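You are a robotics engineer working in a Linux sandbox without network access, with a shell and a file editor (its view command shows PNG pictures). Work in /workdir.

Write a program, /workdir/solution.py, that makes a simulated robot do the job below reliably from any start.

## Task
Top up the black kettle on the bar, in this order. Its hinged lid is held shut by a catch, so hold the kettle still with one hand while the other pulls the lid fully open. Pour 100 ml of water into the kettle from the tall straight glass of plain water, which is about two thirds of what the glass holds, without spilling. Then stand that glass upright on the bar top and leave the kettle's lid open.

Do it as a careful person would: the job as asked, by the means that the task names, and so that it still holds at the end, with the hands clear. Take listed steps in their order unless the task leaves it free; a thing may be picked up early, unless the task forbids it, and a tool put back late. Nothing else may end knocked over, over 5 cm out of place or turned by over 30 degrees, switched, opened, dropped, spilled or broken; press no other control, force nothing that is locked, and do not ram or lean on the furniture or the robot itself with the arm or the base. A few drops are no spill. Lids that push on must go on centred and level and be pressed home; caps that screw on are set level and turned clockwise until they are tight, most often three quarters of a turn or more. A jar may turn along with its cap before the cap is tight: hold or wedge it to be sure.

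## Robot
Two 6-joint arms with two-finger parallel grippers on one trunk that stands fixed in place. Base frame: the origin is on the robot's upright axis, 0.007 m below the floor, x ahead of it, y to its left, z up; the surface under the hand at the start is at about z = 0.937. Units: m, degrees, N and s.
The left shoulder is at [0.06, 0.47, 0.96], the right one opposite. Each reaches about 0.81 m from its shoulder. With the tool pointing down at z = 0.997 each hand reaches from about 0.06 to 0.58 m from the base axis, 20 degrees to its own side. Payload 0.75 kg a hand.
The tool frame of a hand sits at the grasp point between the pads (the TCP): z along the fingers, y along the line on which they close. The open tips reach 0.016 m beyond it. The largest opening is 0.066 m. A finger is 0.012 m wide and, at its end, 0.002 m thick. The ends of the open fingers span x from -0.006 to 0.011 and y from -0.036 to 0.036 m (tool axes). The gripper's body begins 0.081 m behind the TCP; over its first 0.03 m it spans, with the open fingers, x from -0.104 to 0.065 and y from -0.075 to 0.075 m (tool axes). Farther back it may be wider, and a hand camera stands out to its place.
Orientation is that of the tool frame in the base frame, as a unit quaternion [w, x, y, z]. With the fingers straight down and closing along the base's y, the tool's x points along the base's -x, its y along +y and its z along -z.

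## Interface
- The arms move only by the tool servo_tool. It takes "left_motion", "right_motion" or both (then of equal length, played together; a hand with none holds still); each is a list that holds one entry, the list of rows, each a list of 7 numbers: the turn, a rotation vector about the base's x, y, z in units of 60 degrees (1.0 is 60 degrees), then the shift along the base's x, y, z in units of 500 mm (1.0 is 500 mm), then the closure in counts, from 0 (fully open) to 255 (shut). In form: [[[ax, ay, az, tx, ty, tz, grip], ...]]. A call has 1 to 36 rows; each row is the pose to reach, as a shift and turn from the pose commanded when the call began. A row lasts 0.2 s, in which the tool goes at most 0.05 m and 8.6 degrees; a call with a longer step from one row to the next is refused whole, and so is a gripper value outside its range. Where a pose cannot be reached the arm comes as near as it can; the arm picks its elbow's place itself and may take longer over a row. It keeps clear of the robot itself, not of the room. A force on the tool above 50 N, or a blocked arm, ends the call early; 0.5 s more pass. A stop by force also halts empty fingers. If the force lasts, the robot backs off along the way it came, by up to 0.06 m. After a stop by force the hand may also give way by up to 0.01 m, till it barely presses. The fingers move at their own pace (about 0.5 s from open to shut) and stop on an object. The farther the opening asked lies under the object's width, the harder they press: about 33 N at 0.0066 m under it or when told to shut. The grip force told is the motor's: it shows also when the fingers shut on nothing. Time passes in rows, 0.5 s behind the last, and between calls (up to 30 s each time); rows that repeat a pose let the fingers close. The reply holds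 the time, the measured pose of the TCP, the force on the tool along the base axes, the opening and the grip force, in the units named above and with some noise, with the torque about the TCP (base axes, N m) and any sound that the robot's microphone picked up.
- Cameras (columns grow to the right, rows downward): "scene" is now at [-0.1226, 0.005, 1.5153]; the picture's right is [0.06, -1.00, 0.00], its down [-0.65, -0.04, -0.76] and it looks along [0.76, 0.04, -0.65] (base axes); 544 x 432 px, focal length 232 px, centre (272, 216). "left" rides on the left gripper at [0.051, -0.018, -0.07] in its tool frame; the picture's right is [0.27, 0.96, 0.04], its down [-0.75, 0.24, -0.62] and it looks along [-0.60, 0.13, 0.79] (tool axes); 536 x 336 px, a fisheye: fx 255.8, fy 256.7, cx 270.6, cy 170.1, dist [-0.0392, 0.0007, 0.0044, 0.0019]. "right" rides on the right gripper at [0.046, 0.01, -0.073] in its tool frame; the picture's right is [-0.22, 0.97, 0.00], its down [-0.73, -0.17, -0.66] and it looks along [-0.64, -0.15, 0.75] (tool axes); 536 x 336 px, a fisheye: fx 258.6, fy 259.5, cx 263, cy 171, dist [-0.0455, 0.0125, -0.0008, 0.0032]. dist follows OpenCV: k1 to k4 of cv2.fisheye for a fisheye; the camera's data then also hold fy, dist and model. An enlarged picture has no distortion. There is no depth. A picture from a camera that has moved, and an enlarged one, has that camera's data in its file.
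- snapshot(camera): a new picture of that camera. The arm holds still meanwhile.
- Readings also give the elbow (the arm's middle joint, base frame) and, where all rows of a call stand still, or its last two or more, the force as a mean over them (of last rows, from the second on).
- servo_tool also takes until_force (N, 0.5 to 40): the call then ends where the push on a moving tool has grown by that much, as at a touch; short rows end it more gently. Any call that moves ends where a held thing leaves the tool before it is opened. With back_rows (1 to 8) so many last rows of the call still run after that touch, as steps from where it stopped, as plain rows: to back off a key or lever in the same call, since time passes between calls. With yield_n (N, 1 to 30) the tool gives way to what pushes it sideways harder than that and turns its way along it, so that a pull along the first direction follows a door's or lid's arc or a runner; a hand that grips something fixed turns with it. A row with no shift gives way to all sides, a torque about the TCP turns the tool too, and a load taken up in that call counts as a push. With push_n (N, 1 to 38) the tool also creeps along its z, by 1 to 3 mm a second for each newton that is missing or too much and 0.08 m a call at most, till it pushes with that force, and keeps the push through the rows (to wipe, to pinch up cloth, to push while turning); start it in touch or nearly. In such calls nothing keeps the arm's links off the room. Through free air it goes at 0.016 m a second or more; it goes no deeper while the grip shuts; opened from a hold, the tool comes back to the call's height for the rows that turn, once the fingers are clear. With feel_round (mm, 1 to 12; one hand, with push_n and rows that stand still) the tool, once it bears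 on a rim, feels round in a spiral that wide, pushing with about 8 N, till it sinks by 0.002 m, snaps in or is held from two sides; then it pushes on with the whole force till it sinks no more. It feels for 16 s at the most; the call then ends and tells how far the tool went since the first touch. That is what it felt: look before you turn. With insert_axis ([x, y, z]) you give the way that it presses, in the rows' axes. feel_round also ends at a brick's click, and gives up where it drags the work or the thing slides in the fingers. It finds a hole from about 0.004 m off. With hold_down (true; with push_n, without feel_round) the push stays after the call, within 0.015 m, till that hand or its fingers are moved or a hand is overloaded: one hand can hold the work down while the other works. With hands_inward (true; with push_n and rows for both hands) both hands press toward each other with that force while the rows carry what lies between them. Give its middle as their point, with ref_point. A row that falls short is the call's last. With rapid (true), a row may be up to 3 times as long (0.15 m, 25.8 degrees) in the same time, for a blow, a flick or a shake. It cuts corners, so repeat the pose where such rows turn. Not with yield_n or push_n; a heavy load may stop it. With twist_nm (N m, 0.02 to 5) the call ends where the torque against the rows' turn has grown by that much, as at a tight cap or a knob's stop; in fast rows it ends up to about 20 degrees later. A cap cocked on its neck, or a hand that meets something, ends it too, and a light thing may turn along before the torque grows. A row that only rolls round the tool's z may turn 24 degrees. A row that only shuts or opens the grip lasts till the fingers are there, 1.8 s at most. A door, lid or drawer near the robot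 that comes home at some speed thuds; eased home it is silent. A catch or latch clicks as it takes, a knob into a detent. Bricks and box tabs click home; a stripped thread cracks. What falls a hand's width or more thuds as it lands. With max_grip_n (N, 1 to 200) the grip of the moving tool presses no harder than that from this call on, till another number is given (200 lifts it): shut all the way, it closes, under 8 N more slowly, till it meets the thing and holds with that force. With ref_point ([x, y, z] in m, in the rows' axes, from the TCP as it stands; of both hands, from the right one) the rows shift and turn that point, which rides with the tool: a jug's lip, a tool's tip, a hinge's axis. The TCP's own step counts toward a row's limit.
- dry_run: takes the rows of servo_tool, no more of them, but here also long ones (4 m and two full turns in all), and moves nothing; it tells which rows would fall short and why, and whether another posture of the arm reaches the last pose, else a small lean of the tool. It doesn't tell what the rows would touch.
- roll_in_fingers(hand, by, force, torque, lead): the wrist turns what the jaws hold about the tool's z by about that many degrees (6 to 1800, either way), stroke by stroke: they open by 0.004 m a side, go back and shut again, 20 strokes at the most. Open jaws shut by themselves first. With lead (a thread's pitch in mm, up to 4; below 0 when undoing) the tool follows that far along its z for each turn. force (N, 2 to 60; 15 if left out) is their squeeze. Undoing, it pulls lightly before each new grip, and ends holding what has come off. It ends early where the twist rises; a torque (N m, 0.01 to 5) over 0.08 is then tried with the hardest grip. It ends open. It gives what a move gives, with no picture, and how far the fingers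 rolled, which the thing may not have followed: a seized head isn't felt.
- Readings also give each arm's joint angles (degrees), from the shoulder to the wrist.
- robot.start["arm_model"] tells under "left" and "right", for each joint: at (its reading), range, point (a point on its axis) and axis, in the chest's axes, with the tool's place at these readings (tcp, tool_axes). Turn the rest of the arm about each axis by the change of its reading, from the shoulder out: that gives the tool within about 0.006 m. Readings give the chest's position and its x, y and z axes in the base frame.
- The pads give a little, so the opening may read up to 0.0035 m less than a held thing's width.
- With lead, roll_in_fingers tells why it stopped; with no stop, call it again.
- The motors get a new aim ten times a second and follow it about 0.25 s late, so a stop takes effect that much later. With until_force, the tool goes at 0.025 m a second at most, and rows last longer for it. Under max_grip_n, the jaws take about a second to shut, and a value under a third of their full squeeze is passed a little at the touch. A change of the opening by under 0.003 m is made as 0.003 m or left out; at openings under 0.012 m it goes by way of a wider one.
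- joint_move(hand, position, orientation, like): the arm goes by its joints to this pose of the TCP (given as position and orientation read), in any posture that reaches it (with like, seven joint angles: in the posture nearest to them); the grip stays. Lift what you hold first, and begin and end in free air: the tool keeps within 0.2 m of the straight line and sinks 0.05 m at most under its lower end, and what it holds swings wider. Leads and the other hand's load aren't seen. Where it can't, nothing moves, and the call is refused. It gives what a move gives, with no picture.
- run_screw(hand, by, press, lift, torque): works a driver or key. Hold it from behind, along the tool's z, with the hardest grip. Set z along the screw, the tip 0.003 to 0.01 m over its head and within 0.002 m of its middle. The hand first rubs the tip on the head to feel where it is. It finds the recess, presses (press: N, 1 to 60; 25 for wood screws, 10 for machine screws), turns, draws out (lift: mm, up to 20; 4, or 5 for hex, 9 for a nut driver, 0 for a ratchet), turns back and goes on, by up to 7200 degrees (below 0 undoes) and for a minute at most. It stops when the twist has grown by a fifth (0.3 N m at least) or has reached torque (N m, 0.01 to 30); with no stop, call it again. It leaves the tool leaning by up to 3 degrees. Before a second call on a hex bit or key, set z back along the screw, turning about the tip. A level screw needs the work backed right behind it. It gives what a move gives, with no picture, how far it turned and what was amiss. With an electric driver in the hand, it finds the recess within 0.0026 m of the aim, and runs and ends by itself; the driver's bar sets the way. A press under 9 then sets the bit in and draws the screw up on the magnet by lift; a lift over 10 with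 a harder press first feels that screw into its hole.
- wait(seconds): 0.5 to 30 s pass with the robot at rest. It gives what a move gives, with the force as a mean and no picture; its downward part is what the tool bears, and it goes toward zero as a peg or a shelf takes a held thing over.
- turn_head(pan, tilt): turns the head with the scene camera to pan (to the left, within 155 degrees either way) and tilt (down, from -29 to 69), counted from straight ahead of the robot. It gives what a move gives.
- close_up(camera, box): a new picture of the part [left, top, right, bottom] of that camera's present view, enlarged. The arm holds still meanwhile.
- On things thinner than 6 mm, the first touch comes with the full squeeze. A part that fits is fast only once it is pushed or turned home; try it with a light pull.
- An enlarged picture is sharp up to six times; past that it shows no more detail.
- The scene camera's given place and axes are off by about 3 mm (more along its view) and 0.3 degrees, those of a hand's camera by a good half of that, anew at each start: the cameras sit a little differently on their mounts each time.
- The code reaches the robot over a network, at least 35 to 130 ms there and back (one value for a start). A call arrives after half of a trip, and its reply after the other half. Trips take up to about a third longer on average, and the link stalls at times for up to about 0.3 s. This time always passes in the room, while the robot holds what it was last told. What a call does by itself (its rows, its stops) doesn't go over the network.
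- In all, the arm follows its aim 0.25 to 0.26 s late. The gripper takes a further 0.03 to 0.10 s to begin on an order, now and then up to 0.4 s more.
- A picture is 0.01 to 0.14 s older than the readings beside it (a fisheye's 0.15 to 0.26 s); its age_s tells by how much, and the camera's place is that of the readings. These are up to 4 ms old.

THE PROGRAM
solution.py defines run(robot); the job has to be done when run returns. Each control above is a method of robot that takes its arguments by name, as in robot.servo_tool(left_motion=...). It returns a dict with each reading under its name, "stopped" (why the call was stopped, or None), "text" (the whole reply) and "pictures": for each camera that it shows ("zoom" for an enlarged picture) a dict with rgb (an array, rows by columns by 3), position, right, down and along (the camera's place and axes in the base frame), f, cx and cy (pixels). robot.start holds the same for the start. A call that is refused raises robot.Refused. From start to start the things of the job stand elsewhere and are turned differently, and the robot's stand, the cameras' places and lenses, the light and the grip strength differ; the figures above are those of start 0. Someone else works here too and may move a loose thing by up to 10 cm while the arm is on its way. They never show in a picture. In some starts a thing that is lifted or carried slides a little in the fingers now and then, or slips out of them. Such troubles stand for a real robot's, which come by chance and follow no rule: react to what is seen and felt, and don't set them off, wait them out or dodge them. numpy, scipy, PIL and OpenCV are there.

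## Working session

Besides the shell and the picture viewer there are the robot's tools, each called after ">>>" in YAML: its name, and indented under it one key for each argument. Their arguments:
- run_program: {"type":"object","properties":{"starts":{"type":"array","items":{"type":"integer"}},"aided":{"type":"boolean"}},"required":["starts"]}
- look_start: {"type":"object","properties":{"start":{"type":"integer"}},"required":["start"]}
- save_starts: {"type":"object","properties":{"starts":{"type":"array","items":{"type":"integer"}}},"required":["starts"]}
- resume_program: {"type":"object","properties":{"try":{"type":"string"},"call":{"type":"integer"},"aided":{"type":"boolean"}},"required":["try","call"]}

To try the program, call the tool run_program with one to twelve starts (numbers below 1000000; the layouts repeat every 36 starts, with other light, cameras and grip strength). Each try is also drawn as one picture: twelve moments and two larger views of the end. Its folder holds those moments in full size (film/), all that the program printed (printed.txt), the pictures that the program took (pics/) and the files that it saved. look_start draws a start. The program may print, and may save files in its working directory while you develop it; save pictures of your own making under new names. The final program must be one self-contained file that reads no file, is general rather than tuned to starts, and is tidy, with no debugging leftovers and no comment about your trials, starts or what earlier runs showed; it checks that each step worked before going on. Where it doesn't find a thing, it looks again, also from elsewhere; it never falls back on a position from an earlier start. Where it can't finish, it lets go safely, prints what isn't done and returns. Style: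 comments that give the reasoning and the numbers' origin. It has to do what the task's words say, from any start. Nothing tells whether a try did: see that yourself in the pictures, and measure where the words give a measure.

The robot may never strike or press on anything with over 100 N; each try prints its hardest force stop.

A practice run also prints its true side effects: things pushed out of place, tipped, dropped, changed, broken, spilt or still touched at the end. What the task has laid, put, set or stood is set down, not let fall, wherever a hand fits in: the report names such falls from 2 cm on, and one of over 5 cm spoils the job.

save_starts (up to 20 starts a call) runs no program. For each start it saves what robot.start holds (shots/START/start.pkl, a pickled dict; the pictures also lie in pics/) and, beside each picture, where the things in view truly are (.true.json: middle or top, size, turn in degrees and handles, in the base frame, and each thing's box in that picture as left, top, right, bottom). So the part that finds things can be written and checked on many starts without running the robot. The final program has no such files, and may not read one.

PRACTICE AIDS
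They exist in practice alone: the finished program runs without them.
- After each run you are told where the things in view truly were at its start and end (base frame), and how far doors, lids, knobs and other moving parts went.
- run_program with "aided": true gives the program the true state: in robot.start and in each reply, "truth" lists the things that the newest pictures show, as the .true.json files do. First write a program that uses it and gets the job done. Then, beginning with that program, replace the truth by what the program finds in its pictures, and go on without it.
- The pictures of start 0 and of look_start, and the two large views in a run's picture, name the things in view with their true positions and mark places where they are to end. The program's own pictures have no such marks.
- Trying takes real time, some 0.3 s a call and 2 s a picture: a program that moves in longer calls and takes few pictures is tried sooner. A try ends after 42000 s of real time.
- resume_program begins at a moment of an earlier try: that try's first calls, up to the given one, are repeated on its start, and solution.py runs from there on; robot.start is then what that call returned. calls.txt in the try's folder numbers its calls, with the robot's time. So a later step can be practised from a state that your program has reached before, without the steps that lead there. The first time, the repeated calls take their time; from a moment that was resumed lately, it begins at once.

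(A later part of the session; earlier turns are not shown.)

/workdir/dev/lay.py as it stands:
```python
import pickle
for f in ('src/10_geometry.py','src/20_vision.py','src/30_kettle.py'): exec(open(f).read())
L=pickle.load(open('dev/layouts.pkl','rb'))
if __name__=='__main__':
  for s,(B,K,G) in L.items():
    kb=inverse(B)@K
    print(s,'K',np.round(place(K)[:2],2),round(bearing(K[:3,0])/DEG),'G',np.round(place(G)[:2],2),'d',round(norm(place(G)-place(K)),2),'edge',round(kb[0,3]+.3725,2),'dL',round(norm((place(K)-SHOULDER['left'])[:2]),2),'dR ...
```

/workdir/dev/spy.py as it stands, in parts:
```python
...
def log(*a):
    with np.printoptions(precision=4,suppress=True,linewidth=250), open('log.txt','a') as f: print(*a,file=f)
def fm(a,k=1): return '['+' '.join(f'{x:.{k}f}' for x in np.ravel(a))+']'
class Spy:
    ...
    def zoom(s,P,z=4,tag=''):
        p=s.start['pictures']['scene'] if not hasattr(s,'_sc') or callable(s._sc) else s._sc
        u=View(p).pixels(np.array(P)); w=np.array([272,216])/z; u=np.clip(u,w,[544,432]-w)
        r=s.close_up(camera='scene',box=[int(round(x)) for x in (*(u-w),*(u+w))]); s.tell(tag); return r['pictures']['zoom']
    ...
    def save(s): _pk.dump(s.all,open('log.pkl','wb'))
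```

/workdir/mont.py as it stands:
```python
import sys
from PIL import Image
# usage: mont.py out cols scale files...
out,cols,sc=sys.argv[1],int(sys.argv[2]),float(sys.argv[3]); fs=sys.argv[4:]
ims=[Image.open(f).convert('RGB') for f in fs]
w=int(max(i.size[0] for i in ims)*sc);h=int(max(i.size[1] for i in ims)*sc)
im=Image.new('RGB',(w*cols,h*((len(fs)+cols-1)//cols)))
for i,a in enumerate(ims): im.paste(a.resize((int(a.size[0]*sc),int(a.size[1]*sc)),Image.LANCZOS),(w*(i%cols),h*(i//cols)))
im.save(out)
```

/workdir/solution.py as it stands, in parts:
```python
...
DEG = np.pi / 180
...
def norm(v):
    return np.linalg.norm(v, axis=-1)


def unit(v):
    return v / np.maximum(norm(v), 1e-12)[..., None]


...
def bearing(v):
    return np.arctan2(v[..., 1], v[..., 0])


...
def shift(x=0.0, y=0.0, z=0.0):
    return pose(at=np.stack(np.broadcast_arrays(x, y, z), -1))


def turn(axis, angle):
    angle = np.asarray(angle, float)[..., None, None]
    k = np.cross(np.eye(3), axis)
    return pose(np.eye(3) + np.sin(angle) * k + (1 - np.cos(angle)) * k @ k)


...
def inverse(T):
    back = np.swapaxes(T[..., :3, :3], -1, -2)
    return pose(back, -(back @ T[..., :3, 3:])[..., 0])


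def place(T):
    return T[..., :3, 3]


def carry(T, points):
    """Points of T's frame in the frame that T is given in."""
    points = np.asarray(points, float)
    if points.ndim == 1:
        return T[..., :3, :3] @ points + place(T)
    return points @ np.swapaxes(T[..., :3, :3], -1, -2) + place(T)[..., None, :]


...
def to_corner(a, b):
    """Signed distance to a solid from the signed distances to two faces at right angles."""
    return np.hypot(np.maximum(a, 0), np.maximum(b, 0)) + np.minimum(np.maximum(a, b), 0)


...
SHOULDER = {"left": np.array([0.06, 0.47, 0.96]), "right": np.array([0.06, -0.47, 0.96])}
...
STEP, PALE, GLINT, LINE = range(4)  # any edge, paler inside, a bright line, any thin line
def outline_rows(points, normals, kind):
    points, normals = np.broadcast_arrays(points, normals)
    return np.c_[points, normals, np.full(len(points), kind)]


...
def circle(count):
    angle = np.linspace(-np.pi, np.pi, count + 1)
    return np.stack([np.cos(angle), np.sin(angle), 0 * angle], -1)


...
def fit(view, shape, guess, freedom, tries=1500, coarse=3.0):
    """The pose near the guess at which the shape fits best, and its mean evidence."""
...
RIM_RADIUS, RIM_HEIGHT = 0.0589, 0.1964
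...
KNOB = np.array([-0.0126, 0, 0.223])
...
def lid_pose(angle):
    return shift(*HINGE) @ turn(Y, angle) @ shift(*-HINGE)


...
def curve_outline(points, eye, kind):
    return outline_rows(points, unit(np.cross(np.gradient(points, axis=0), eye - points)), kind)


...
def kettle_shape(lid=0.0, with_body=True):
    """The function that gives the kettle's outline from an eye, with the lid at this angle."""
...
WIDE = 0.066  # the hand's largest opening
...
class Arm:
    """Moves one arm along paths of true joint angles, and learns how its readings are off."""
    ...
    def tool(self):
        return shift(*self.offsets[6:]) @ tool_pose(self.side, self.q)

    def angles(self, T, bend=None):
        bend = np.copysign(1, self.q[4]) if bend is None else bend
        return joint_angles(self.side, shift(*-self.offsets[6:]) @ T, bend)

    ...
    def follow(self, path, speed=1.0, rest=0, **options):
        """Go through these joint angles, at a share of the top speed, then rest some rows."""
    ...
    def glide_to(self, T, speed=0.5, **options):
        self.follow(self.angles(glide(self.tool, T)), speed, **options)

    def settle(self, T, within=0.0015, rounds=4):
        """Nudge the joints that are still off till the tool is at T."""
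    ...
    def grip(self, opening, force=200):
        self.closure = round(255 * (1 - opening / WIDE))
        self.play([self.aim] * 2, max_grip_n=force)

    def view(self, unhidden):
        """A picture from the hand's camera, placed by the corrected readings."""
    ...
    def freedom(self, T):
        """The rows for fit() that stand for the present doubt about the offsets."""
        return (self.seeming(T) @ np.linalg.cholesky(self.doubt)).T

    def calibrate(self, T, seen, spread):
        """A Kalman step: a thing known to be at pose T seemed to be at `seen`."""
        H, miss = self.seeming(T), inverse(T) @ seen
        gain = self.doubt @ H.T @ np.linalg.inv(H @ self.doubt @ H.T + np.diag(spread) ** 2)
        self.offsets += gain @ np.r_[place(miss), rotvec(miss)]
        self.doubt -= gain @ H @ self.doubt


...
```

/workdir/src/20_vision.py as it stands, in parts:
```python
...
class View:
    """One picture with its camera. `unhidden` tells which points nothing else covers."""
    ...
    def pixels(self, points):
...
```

View /workdir/pics/a.png

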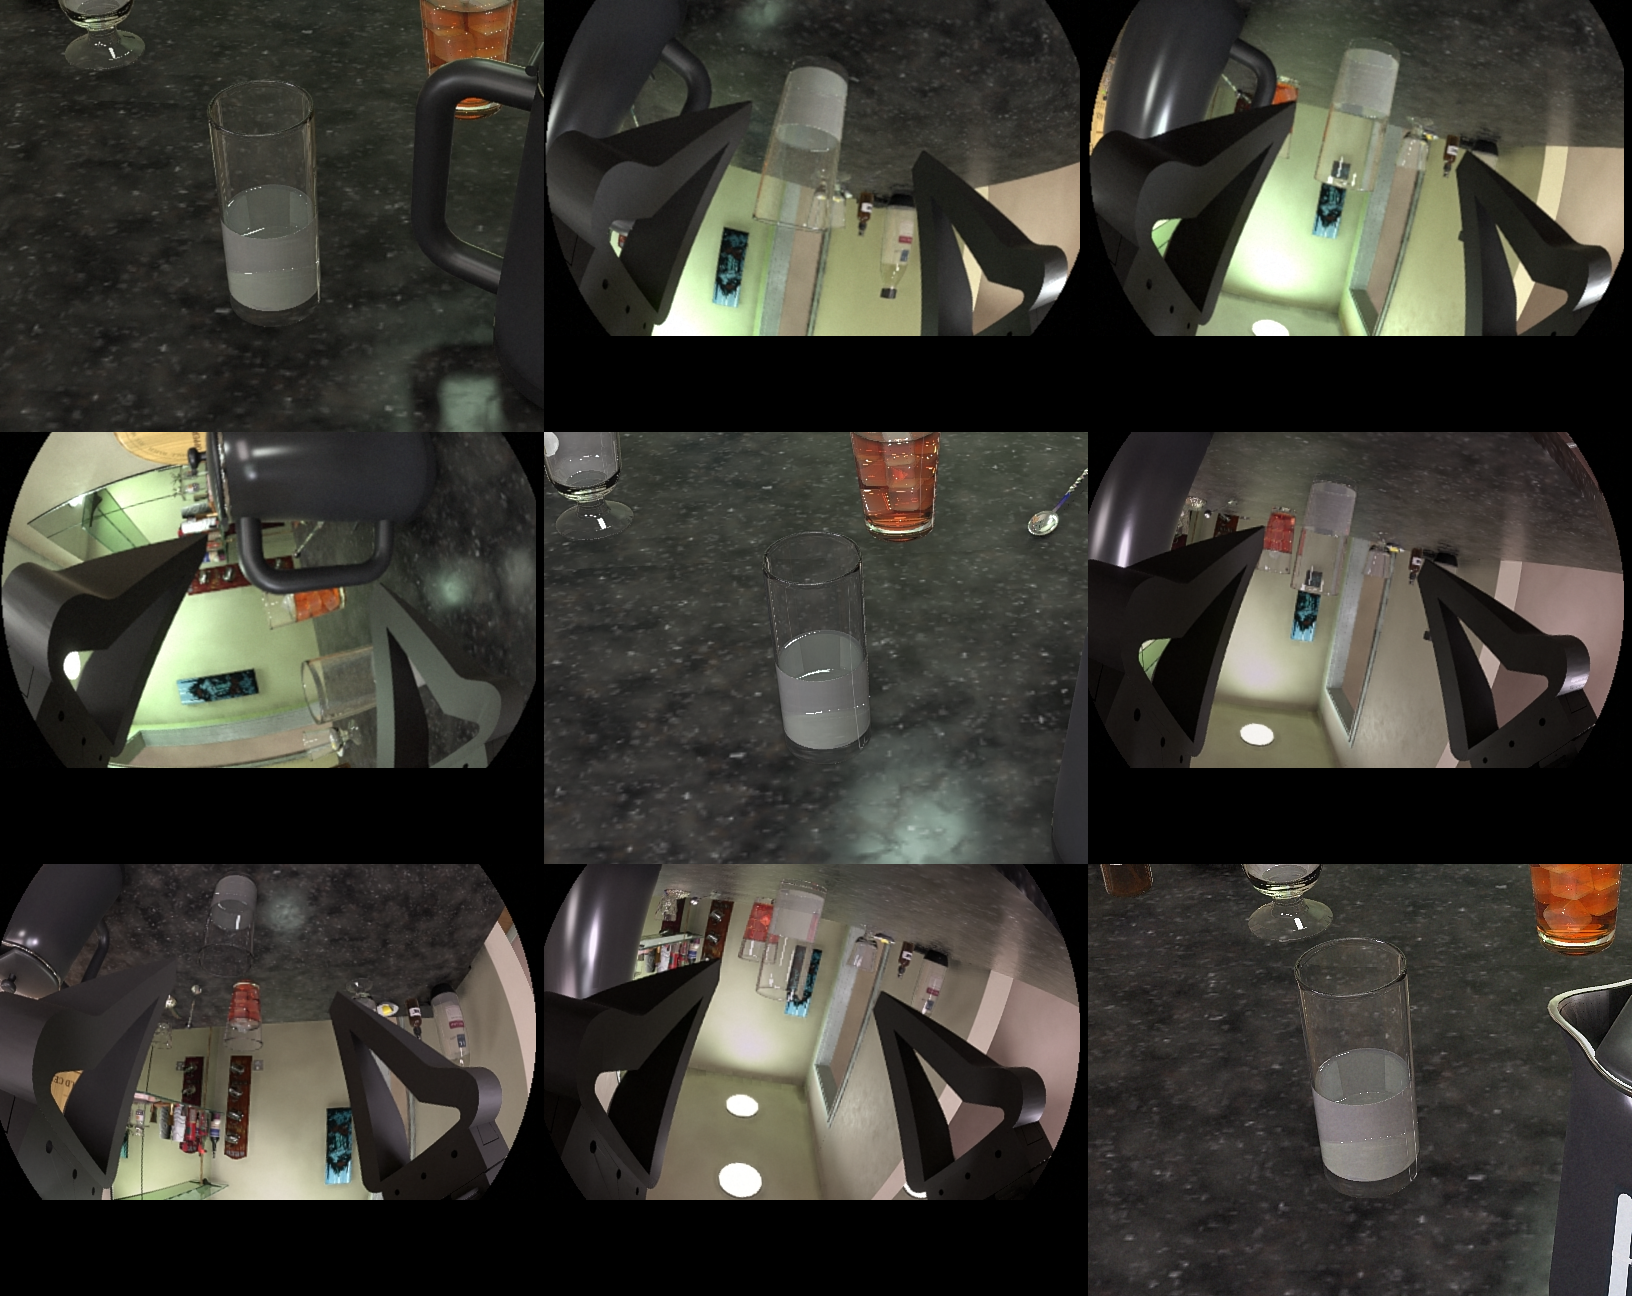

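```bash
cd /workdir && cat > src/40_glass.py <<'E'
# ---------------------------------------------------------------- the glass
# Its frame: the origin under the middle of its foot, z along its axis. Sizes (m) as fitted
# to enlarged pictures.
GLASS_HEIGHT, GLASS_FLOOR, GLASS_WALL = 0.15, 0.015, 0.0018
USUAL_LEVEL = 0.0715  # 150 ml, of which the task's 100 ml are two thirds


def glass_radius(z):
    return np.interp(z, [0, GLASS_HEIGHT], [0.0297, 0.0315])


def to_glass(p):
    return to_corner(norm(p[..., :2]) - glass_radius(p[..., 2]),
                     np.abs(p[..., 2] - GLASS_HEIGHT / 2) - GLASS_HEIGHT / 2)


def glass_shape(level):
    """The function that gives the glass's outline from an eye; the water is a pale body."""
    def shape(eye):
        around = circle(120)
        near = around @ unit(eye * [1, 1, 0])

        def ring(z, inset, kind, outward):
            rows = curve_outline(around * (glass_radius(z) - inset) + z * Z, eye, kind)
            rows[:, 3:6] *= outward * np.sign(rows[:, 5:6])
            return rows

        rows = [ring(GLASS_HEIGHT - 0.001, GLASS_WALL / 2, LINE, 1), ring(0, 0, STEP, -1)[near > 0.3],
                ring(GLASS_FLOOR, 0, PALE, -1)[near > 0.2], ring(level, 0, PALE, 1)[near > 0.3],
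                ring(level, GLASS_WALL, PALE, 1)[near < -0.3]]
        for side in (1, -1):
            grazing = np.arccos(min(1, glass_radius(level) / norm(eye[:2])))
            out = turn(Z, bearing(eye) + side * grazing)[:3, 0]
            for low, high, kind in ((GLASS_FLOOR, level - 0.003, PALE), (level + 0.005, 0.145, LINE)):
                z = np.arange(low, high, 0.0012)[:, None]
                rows.append(outline_rows(out * glass_radius(z) + z * Z, out, kind))
        return np.concatenate(rows)
    return shape


E
cat > dev/t5.py <<'E'
def aimT(at,az,pitch,roll=0): return shift(*at)@turn(Z,az*DEG)@turn(Y,(90+pitch)*DEG)@turn(Z,roll*DEG)
def line(a,b): return np.linspace(a,b,2+int(np.abs((b-a)*[1.6,1.6,1.3,.6,.7,.6]).max()/(4*DEG)))[1:]
def look(s,a,lid=0):
    K=s.K(); v=a.view(lambda p,e:True); a.doubt[6:,6:]+=np.eye(3)*.003**2
    T,m=fit(v,kettle_shape(lid),K,a.freedom(K)); c=shift(0.03,0,.17)
    a.calibrate(K@c,T@c,np.r_[[.001]*3,.5*DEG,.5*DEG,1*DEG]); log('look',round(m,2),fm(a.offsets[:6]/DEG),fm(a.offsets[6:]*1e3))
PICS=[]
def lookg(s,a):
    K=s.G(); v=a.view(lambda p,e:True); a.doubt[6:,6:]+=np.eye(3)*.003**2
    T,m=fit(v,glass_shape(.0715),K,a.freedom(K)); c=shift(0,0,.06); PICS.append(('lookg',v.picture,T,a.tool,dict(s.truth)))
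    a.calibrate(K@c,T@c,np.r_[[.001]*3,1*DEG,1*DEG,1e3]); log('lookg',round(m,2),fm(a.offsets[:6]/DEG),fm(a.offsets[6:]*1e3))
def main(s):
    rd=dict(s.start); L,R=Arm(s,rd,'left'),Arm(s,rd,'right'); K=s.K(); home=L.q
    def tr(t): s.zoom(carry(s.K(),[.03,0,.18]),3,t)
    H=aimT([.124,0,.125],180,10)@shift(-.002,0,.02)
    R.follow(line(R.q,R.angles(K@H@shift(z=-.11))))
    look(s,R); R.glide_to(K@H@shift(z=-.06)); look(s,R); R.glide_to(K@H); R.settle(K@H); R.grip(0); tr('gripped')
    K=s.K()
    N=aimT(KNOB,90,10)@shift(-.002,0,-.002)
    q=L.angles(K@N@shift(z=-.12)); log(q/DEG)
    L.follow(line(L.q,q)); look(s,L); L.grip(.045); L.glide_to(K@N@shift(z=-.05)); look(s,L)
    L.glide_to(K@N); L.settle(K@N); L.grip(0); tr('knob')
    a0=0
    for a in (60,82,88,94,80,70,62,54,46,38):
        L.follow(L.angles(K@lid_pose(np.linspace(a0,a,2+abs(a-a0)//4)[1:]*DEG)@N),0.3); a0=a; tr(f'lid{a}')
        if a in (94,80,70,62,54,46,38):
            L.grip(.04); L.glide_to(L.tool@shift(z=-.04)); tr('let go'); a0=int(s.truth['kettle lid']['now'])
            if a0<30: break
            T=s.K()@lid_pose(a0*DEG)@N; L.glide_to(T@shift(z=-.04)); L.glide_to(T); L.settle(T); L.grip(0)
    if a0<30:
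        T=s.K()@lid_pose(a0*DEG)@N; L.glide_to(T@shift(z=-.04)); L.glide_to(T); L.settle(T); L.grip(0)
    L.follow(L.angles(K@lid_pose(np.linspace(a0,84,20)[1:]*DEG)@N),0.3); L.grip(.04)
    L.glide_to(L.tool@shift(z=-.12)); R.grip(WIDE); R.glide_to(R.tool@shift(z=-.08)); tr('end'); L.grip(WIDE)
    log('CALL',s.n)
    G=s.G(); az=bearing(place(G)-SHOULDER['left'])/DEG
    C=aimT([0,0,.075],az,15)@shift(z=.025)
    L.follow(line(L.q,L.angles(shift(z=.08)@G@C@shift(z=-.2))));L.glide_to(G@C@shift(z=-.15)); lookg(s,L)
    L.glide_to(G@C@shift(z=-.085)); lookg(s,L); L.settle(G@C@shift(z=-.08),.0007); lookg(s,L)
    def tg(t): PICS.append((t,s.zoom(carry(L.tool@inverse(C),[0,0,.075]),4,t),L.tool@inverse(C),L.tool,dict(s.truth))); log(s.truth['tall glass'],s.truth['kettle'],'exp',fm(carry(L.tool@inverse(C),[0,0,.075]),3)); PICS.append((t+'h',L.view(lambda p,e:True).picture,L.tool@inverse(C),L.tool,dict(s.truth)))
    L.glide_to(G@C,.25); tg('around'); L.grip(0); tg('gripped')
    L.glide_to(shift(z=.2)@G@C); tg('lifted'); up=L.q
    K=s.K()
    def pour(h,sp,t):
        t=np.asarray(t)*DEG
        return shift(*place(K))@turn(Z,h)@shift(-.012-.1*np.maximum(0,1-t/(60*DEG)),0,RIM_HEIGHT+.02+.05*np.cos(t))@turn(Y,t)@shift(-.0315,0,-.15)@turn(Z,sp)
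    h=bearing(place(K)-SHOULDER['left'])-70*DEG; sp=(90-az)*DEG
    Q=L.angles(pour(h,sp,np.arange(0,61,4))@C); log(Q[[0,-1]]/DEG)
    L.follow(line(L.q,Q[0]),.6); tg('by kettle'); L.follow(Q,.5); tg('t60')
    for t in range(62,80,2):
        L.follow(L.angles(pour(h,sp,t)@C),.2); tg(f't{t}')
    s.wait(seconds=3); tg('waited')
    L.follow(L.angles(pour(h,sp,np.arange(76,-1,-4))@C),.5); tg('back')
    L.follow(line(L.q,up),.6); L.glide_to(shift(z=.02)@G@C); tg('over'); L.glide_to(shift(z=-.002)@G@C,.2); tg('down'); L.grip(WIDE); L.glide_to(G@C@shift(z=-.1),.3); PICS.append(('end',s.zoom(carry(G,.075*Z),6,'end'),G,L.tool,dict(s.truth)))
def run(robot):
    s=Spy(robot)
    try: main(s)
    except Trouble as e: log('TROUBLE',e)
    finally: s.save(); _pk.dump(PICS,open('pics.pkl','wb'))
E
cat src/*.py dev/spy.py dev/t5.py > solution.py
```

```text
(no output)
```

>>> run_program:
  starts: [3]
  aided: true

```text
start 3: the program ran to its end; ended at 81 s after 48 calls; force stops 0; side effects: kettle is still touched; picture: runs/009_start3/film.png
truly, at the start (base frame, m): kettle middle [0.379, -0.086, 1.027], turned -152.0 degrees; kettle lid middle [0.404, -0.073, 1.128], turned to -0.0 degrees (shut 0.0, open 82.0); tall glass middle [0.609, 0.307, 1.005], turned 136.0 degrees; bar top top [0.635, 0.004, 0.93], turned -94.0 degrees; green bottle cap middle [0.678, -0.528, 1.023], turned -120.0 degrees; hip flask cap middle [0.686, -0.428, 1.022], turned -113.0 degrees; green-capped bottle middle [0.678, -0.528, 0.976], turned -120.0 degrees; round hip flask middle [0.686, -0.428, 0.977], turned -113.0 degrees
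truly, at the end (base frame, m): kettle middle [0.382, -0.085, 1.028], turned -152.0 degrees; kettle lid middle [0.407, -0.073, 1.131], turned to 2.9 degrees (shut 0.0, open 82.0); tall glass middle [0.609, 0.307, 1.005], turned 136.0 degrees; kettle switch middle [0.316, -0.011, 0.952], turned to 0.0 degrees (shut 0.0, open 14.0); right bar cupboard drawer middle [0.489, -0.287, 0.777], slid to 0.0 (shut 0.0, open 0.455)
truly, parts that move: kettle lid turns from 0 (shut) to 82 (open) degrees: -0 at the start, -0 to 82 on the way, 2.9 at the end; kettle switch turns from 0 (shut) to 14 (open) degrees: -0 at the start, -0 to -0 on the way, 0 at the end; right bar cupboard drawer slides from 0 (shut) to 455 (open) mm: 0 at the start, 0 to 0 on the way, 0 at the end
```

```bash
cd /workdir && tail -24 runs/009_start3/log.txt | cut -c1-200; ls runs/009_start3/pics | grep png; python3 mont.py pics/a.png 3 0.8 $(ls runs/009_start3/pics/*zoom*.png | sed -n 2,7p)
```

```text
  #26 l t44.7 [0.386 -0.077 1.194] F [5 -4 -6] gap 0.0207 33.0  
  #27 l t48.0 [0.361 -0.092 1.203] F [4 -9 6] gap 0.0207 32.7  
TRUTH lid60 K [0.38, -0.085, 1.027] -151.0 0 lid 58.8 G [0.609, 0.307, 1.005] 0
  #29 l t51.5 [0.334 -0.105 1.203] F [2 -5 6] gap 0.0203 32.9  
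TRUTH lid82 K [0.379, -0.084, 1.028] -151.0 0 lid 81.2 G [0.609, 0.307, 1.005] 0
  #31 l t52.9 [0.332 -0.106 1.202] F [6 -13 10] gap 0.0203 33.2  
TRUTH lid88 K [0.378, -0.084, 1.028] -151.0 0 lid 82.0 G [0.609, 0.307, 1.005] 0
  #33 l t54.3 [0.325 -0.108 1.201] F [4 -6 8] gap 0.0207 32.9  
TRUTH lid94 K [0.379, -0.084, 1.03] -152.0 3 lid 82.0 G [0.609, 0.307, 1.005] 0
  #35 l t55.5 [0.323 -0.110 1.197] F [2 -3 5] gap 0.0406 0.1  
  #36 l t57.2 [0.299 -0.077 1.201] F [7 -18 3] gap 0.0406 0.1  
TRUTH let go K [0.38, -0.085, 1.029] -152.0 2 lid 82.0 G [0.609, 0.307, 1.005] 0
  #38 l t58.9 [0.313 -0.068 1.207] F [-2 0 -8] gap 0.0406 0.1  
  #39 l t60.7 [0.339 -0.102 1.200] F [-9 16 -3] gap 0.0406 0.1  
  #40 l t61.9 [0.339 -0.102 1.201] F [-7 16 -2] gap 0.0 22.2  
  #41 l t63.1 [0.339 -0.100 1.210] F [1 -3 -4] gap 0.0 22.0  
TRUTH lid80 K [0.381, -0.085, 1.029] -152.0 2 lid 2.9 G [0.609, 0.307, 1.005] 0
  #43 l t64.7 [0.339 -0.100 1.209] F [-1 0 -7] gap 0.0402 0.1  
  #44 l t66.1 [0.315 -0.067 1.214] F [8 -17 3] gap 0.0402 0.2  
TRUTH let go K [0.381, -0.085, 1.029] -152.0 2 lid 2.9 G [0.609, 0.307, 1.005] 0
  #46 l t73.9 [0.381 -0.033 1.171] F [0 -4 0] gap 0.0402 0.0  
  #47 l t76.9 [0.401 -0.022 1.154] F [-6 6 2] gap 0.0402 0.1  
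  #48 l t81.4 [0.425 -0.014 1.157] F [-12 10 -0] gap 0.0402 0.1  {'left hand out of reach, approached as far as the arm can': 'row 20 (row 20: joint 4 at its end (1 is at the shoulder); short by 0.004
TROUBLE the left arm stopped: out of reach
000_left.png
000_right.png
000_scene.png
005_right.png
009_right.png
013_zoom.png
017_left.png
022_left.png
030_zoom.png
034_zoom.png
037_zoom.png
039_zoom.png
041_zoom.png
045_zoom.png
051_zoom.png
054_zoom.png
```

View /workdir/pics/a.png

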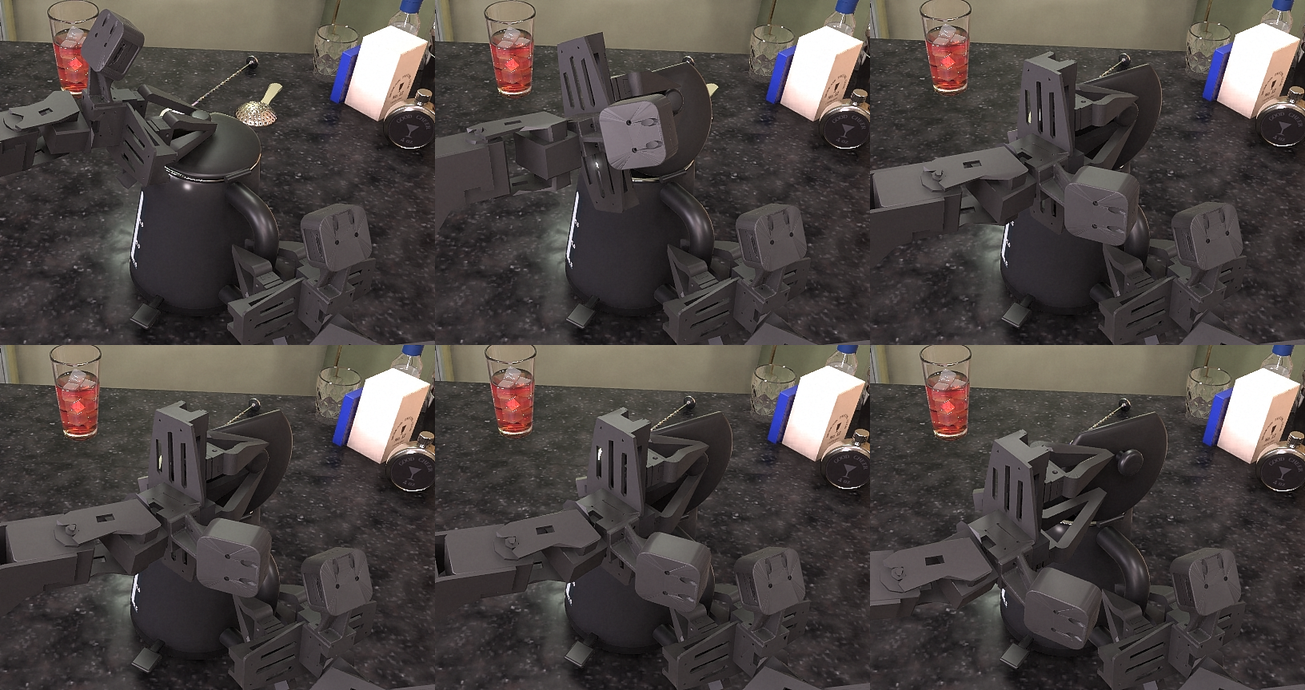

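```bash
cd /workdir && python3 - <<'E'
s=open('dev/t5.py').read()
a=s.index("    for a in (60,82,88"); b=s.index("    L.follow(L.angles(K@lid_pose(np.linspace(a0,84")
s=s[:a]+'''    for a in (82,78,74,70,65,60,52,44):
        L.follow(L.angles(K@lid_pose(np.linspace(a0,a,2+abs(a-a0)//4)[1:]*DEG)@N),0.3); a0=a; tr(f'lid{a}')
        L.grip(.035); s.wait(seconds=2); tr('let go')
        if s.truth['kettle lid']['now']<30: break
        L.grip(0)
    L.grip(.045); L.follow(L.angles(K@lid_pose(np.linspace(a0,3,20)*DEG)@N),0.5); a0=3; L.grip(0)
'''+s[b:]
s=s.replace("L.glide_to(L.tool@shift(z=-.12)); R.grip","L.glide_to(L.tool@shift(z=-.12)); L.follow(line(L.q,home)); R.grip")
open('dev/t5.py','w').write(s)
E
cat src/*.py dev/spy.py dev/t5.py > solution.py
```

```text
(no output)
```

>>> run_program:
  starts: [3]
  aided: true

```text
start 3: the program ran to its end; ended at 128 s after 61 calls; force stops 0; side effects: none; picture: runs/010_start3/film.png
truly, at the start (base frame, m): kettle middle [0.379, -0.086, 1.027], turned -152.0 degrees; kettle lid middle [0.404, -0.073, 1.128], turned to -0.0 degrees (shut 0.0, open 82.0); tall glass middle [0.609, 0.307, 1.005], turned 136.0 degrees; bar top top [0.635, 0.004, 0.93], turned -94.0 degrees; green bottle cap middle [0.678, -0.528, 1.023], turned -120.0 degrees; hip flask cap middle [0.686, -0.428, 1.022], turned -113.0 degrees; green-capped bottle middle [0.678, -0.528, 0.976], turned -120.0 degrees; round hip flask middle [0.686, -0.428, 0.977], turned -113.0 degrees
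truly, at the end (base frame, m): kettle middle [0.38, -0.085, 1.027], turned -151.0 degrees; kettle lid middle [0.361, -0.096, 1.186], turned to 82.0 degrees (shut 0.0, open 82.0); tall glass middle [0.609, 0.307, 1.005], turned 136.0 degrees; bar top top [0.635, 0.004, 0.93], turned -94.0 degrees; kettle switch middle [0.313, -0.012, 0.952], turned to 0.0 degrees (shut 0.0, open 14.0); top left bar cupboard drawer middle [0.528, 0.312, 0.777], slid to 0.0 (shut 0.0, open 0.455); footed glass middle [0.837, 0.353, 0.988], turned -83.0 degrees; right bar cupboard drawer middle [0.489, -0.287, 0.777], slid to 0.0 (shut 0.0, open 0.455); second left bar cupboard drawer middle [0.528, 0.312, 0.634], slid to 0.0 (shut 0.0, open 0.455); mixing glass middle [0.844, 0.11, 1.004], turned -138.0 degrees; soda water bottle middle [0.873, 0.558, 1.069], turned -94.0 degrees
truly, parts that move: kettle lid turns from 0 (shut) to 82 (open) degrees: -0 at the start, -0 to 82 on the way, 82 at the end; kettle switch turns from 0 (shut) to 14 (open) degrees: -0 at the start, -0 to -0 on the way, 0 at the end; right bar cupboard drawer slides from 0 (shut) to 455 (open) mm: 0 at the start, 0 to 0 on the way, 0 at the end; top left bar cupboard drawer slides from 0 (shut) to 455 (open) mm: 0 at the start, 0 to 0 on the way, 0 at the end; second left bar cupboard drawer slides from 0 (shut) to 455 (open) mm: 0 at the start, 0 to 0 on the way, 0 at the end
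```

```bash
cd /workdir && grep -v '^  #' runs/010_start3/log.txt | cut -c1-80; tail -5 runs/010_start3/log.txt; python3 mont.py pics/a.png 2 1 $(ls runs/010_start3/pics/*left*.png | tail -2)
```

```text
look 0.8 [0.9 -0.0 0.0 -1.0 0.6 -1.4] [-5.6 -2.6 0.9]
look 0.83 [0.9 -0.0 0.0 -1.0 0.6 -1.6] [-4.7 -2.0 0.9]
TRUTH gripped K [0.379, -0.086, 1.027] -152.0 0 lid -0.0 G [0.609, 0.307, 1.005]
[-50.8753  -4.7009 104.8835 -89.9747  10.9536  91.9299]
look 0.74 [-0.4 -0.0 -0.1 -1.1 0.6 -0.3] [1.4 -3.7 1.0]
look 0.73 [-0.3 -0.0 -0.1 -1.1 0.7 -0.3] [2.1 -3.2 0.9]
TRUTH knob K [0.38, -0.086, 1.027] -152.0 0 lid 0.0 G [0.609, 0.307, 1.005] 0
TRUTH lid82 K [0.379, -0.085, 1.028] -151.0 0 lid 80.0 G [0.609, 0.307, 1.005] 0
TRUTH let go K [0.379, -0.085, 1.027] -151.0 0 lid 82.0 G [0.609, 0.307, 1.005] 
TRUTH lid78 K [0.379, -0.085, 1.027] -151.0 0 lid 77.0 G [0.609, 0.307, 1.005] 0
TRUTH let go K [0.379, -0.085, 1.027] -151.0 0 lid 75.5 G [0.609, 0.307, 1.005] 
TRUTH lid74 K [0.38, -0.085, 1.028] -152.0 0 lid 70.8 G [0.609, 0.307, 1.005] 0
TRUTH let go K [0.38, -0.085, 1.028] -151.0 0 lid 2.9 G [0.609, 0.307, 1.005] 0
TRUTH end K [0.38, -0.085, 1.027] -151.0 0 lid 82.0 G [0.609, 0.307, 1.005] 0
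CALL 56
lookg 0.7 [-0.2 0.0 -0.1 -1.6 1.5 0.3] [8.9 -2.1 -1.9]
TROUBLE the left arm stopped: out of reach
  #57 l t113.5 [0.444 0.362 1.135] F [14 -2 6] gap 0.0655 0.1  
  #58 l t120.4 [0.487 0.344 1.034] F [2 -0 8] gap 0.0655 0.1  
lookg 0.7 [-0.2 0.0 -0.1 -1.6 1.5 0.3] [8.9 -2.1 -1.9]
  #61 l t128.2 [0.497 0.347 1.030] F [-10 2 2] gap 0.0655 0.0  {'left hand out of reach, approached as far as the arm can': 'row 30 (row 30: joint 4, 6 at its end (1 is at the shoulder); short by 0.009 m and 3.0 degrees)'}
TROUBLE the left arm stopped: out of reach
```

```bash
cd /workdir
python3 - <<'E'
exec(open('dev/lay.py').read().split("if __name__")[0])
print([(s,np.round(place(B)[:2],2).tolist()) for s,(B,K,G) in sorted(L.items(),key=lambda x:-x[1][0][1,3])[:4]])
import os
ss=[s for s,_ in sorted(L.items(),key=lambda x:-x[1][0][1,3])]
os.system('python3 mont.py pics/a.png 3 1 '+' '.join(f'shots/{s}/pics/000_scene.png' for s in (ss[0],ss[-2],ss[-1]))+' '+' '.join(f'shots/{s}/pics/000_right.png' for s in (ss[0],ss[-2],ss[-1])))
E
```

```text
[(19, [0.64, 0.19]), (30, [0.68, 0.18]), (26, [0.65, 0.16]), (31, [0.64, 0.12])]
```

View /workdir/pics/a.png

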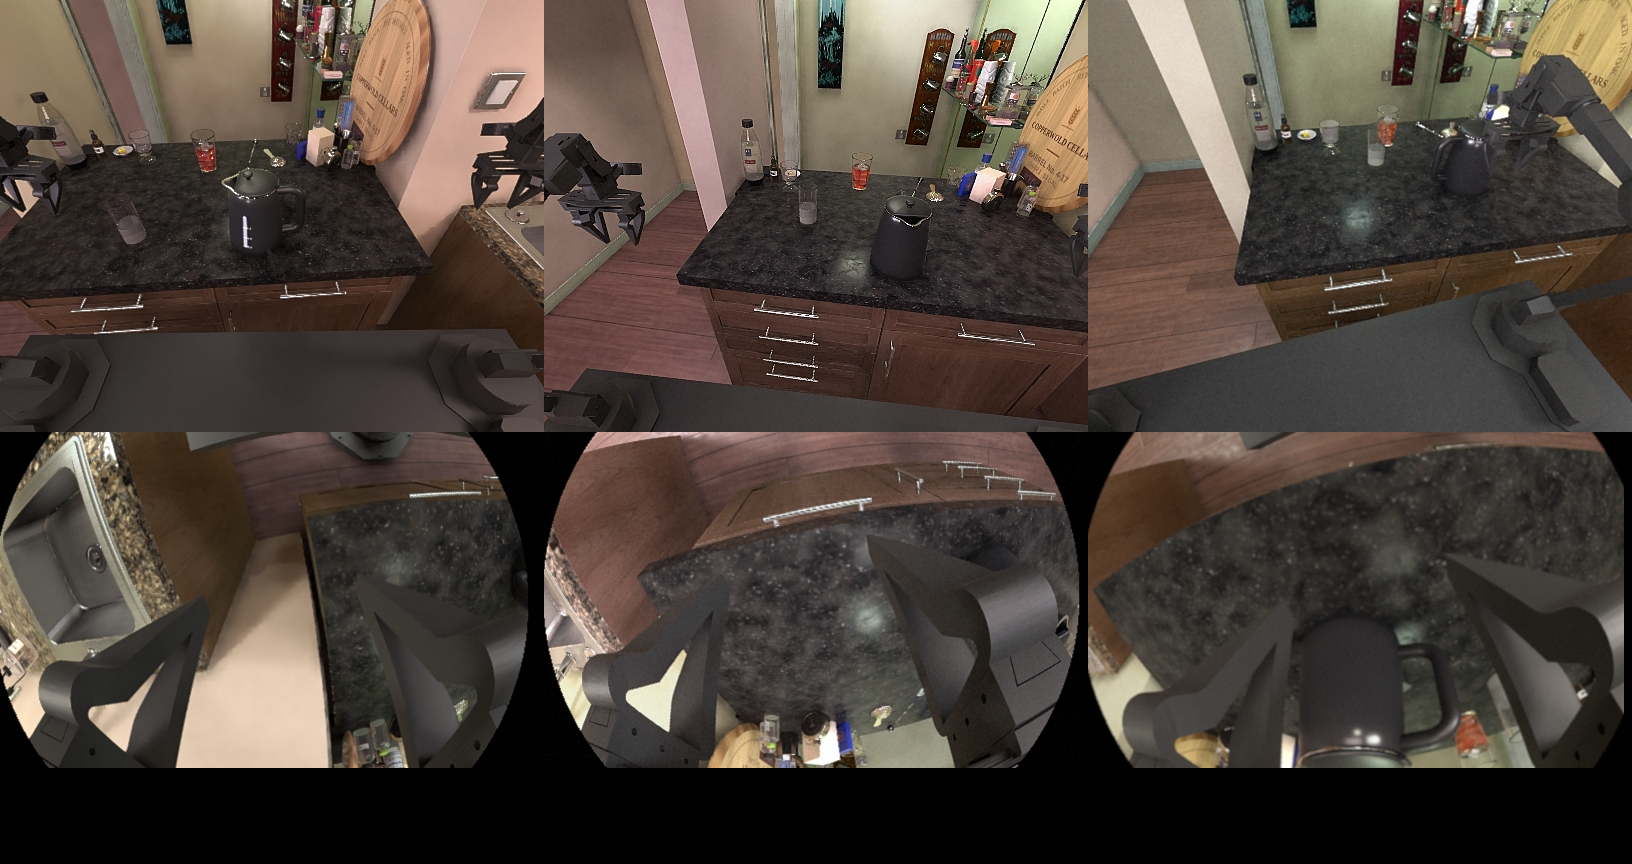

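```bash
cd /workdir && python3 - <<'E'
exec(open('dev/lay.py').read().split("if __name__")[0])
from scipy.optimize import least_squares
d=pickle.load(open('shots/19/start.pkl','rb')); B=L[19][0]
def hit(c,u,z):
    v=View(d['pictures'][c]); r=least_squares(lambda x:v.pixels(np.r_[x,z])-u,[.4,-.45]); return np.round(carry(inverse(B),np.r_[r.x,z]),2)
print(hit('scene',(470,206),.92),hit('scene',(544,208),.92),hit('scene',(380,330),0),hit('scene',(415,275),0.0),hit('right',(245,110),0),hit('right',(300,103),0),hit('right',(205,235),.92))
for u in ((350,169),(332,169),(318,166),(375,164),(207,171),(143,163),(72,168),(277,166)): print(u,hit('scene',u,.93))
E
```

```text
[-0.13 -0.86 -0.01] [-0.16 -1.11 -0.01] [-0.14 -0.81 -0.93] [ 0.2  -1.18 -0.93] [-0.1  -0.91 -0.93] [-0.07 -0.62 -0.93] [-0.13 -0.84 -0.01]
(350, 169) [ 0.11 -0.52 -0.  ]
(332, 169) [ 0.11 -0.45 -0.  ]
(318, 166) [ 0.14 -0.4  -0.  ]
(375, 164) [ 0.13 -0.63 -0.  ]
(207, 171) [ 0.13  0.05 -0.  ]
(143, 163) [ 0.21  0.31 -0.  ]
(72, 168) [ 0.19  0.58 -0.  ]
(277, 166) [ 0.15 -0.23 -0.  ]
```

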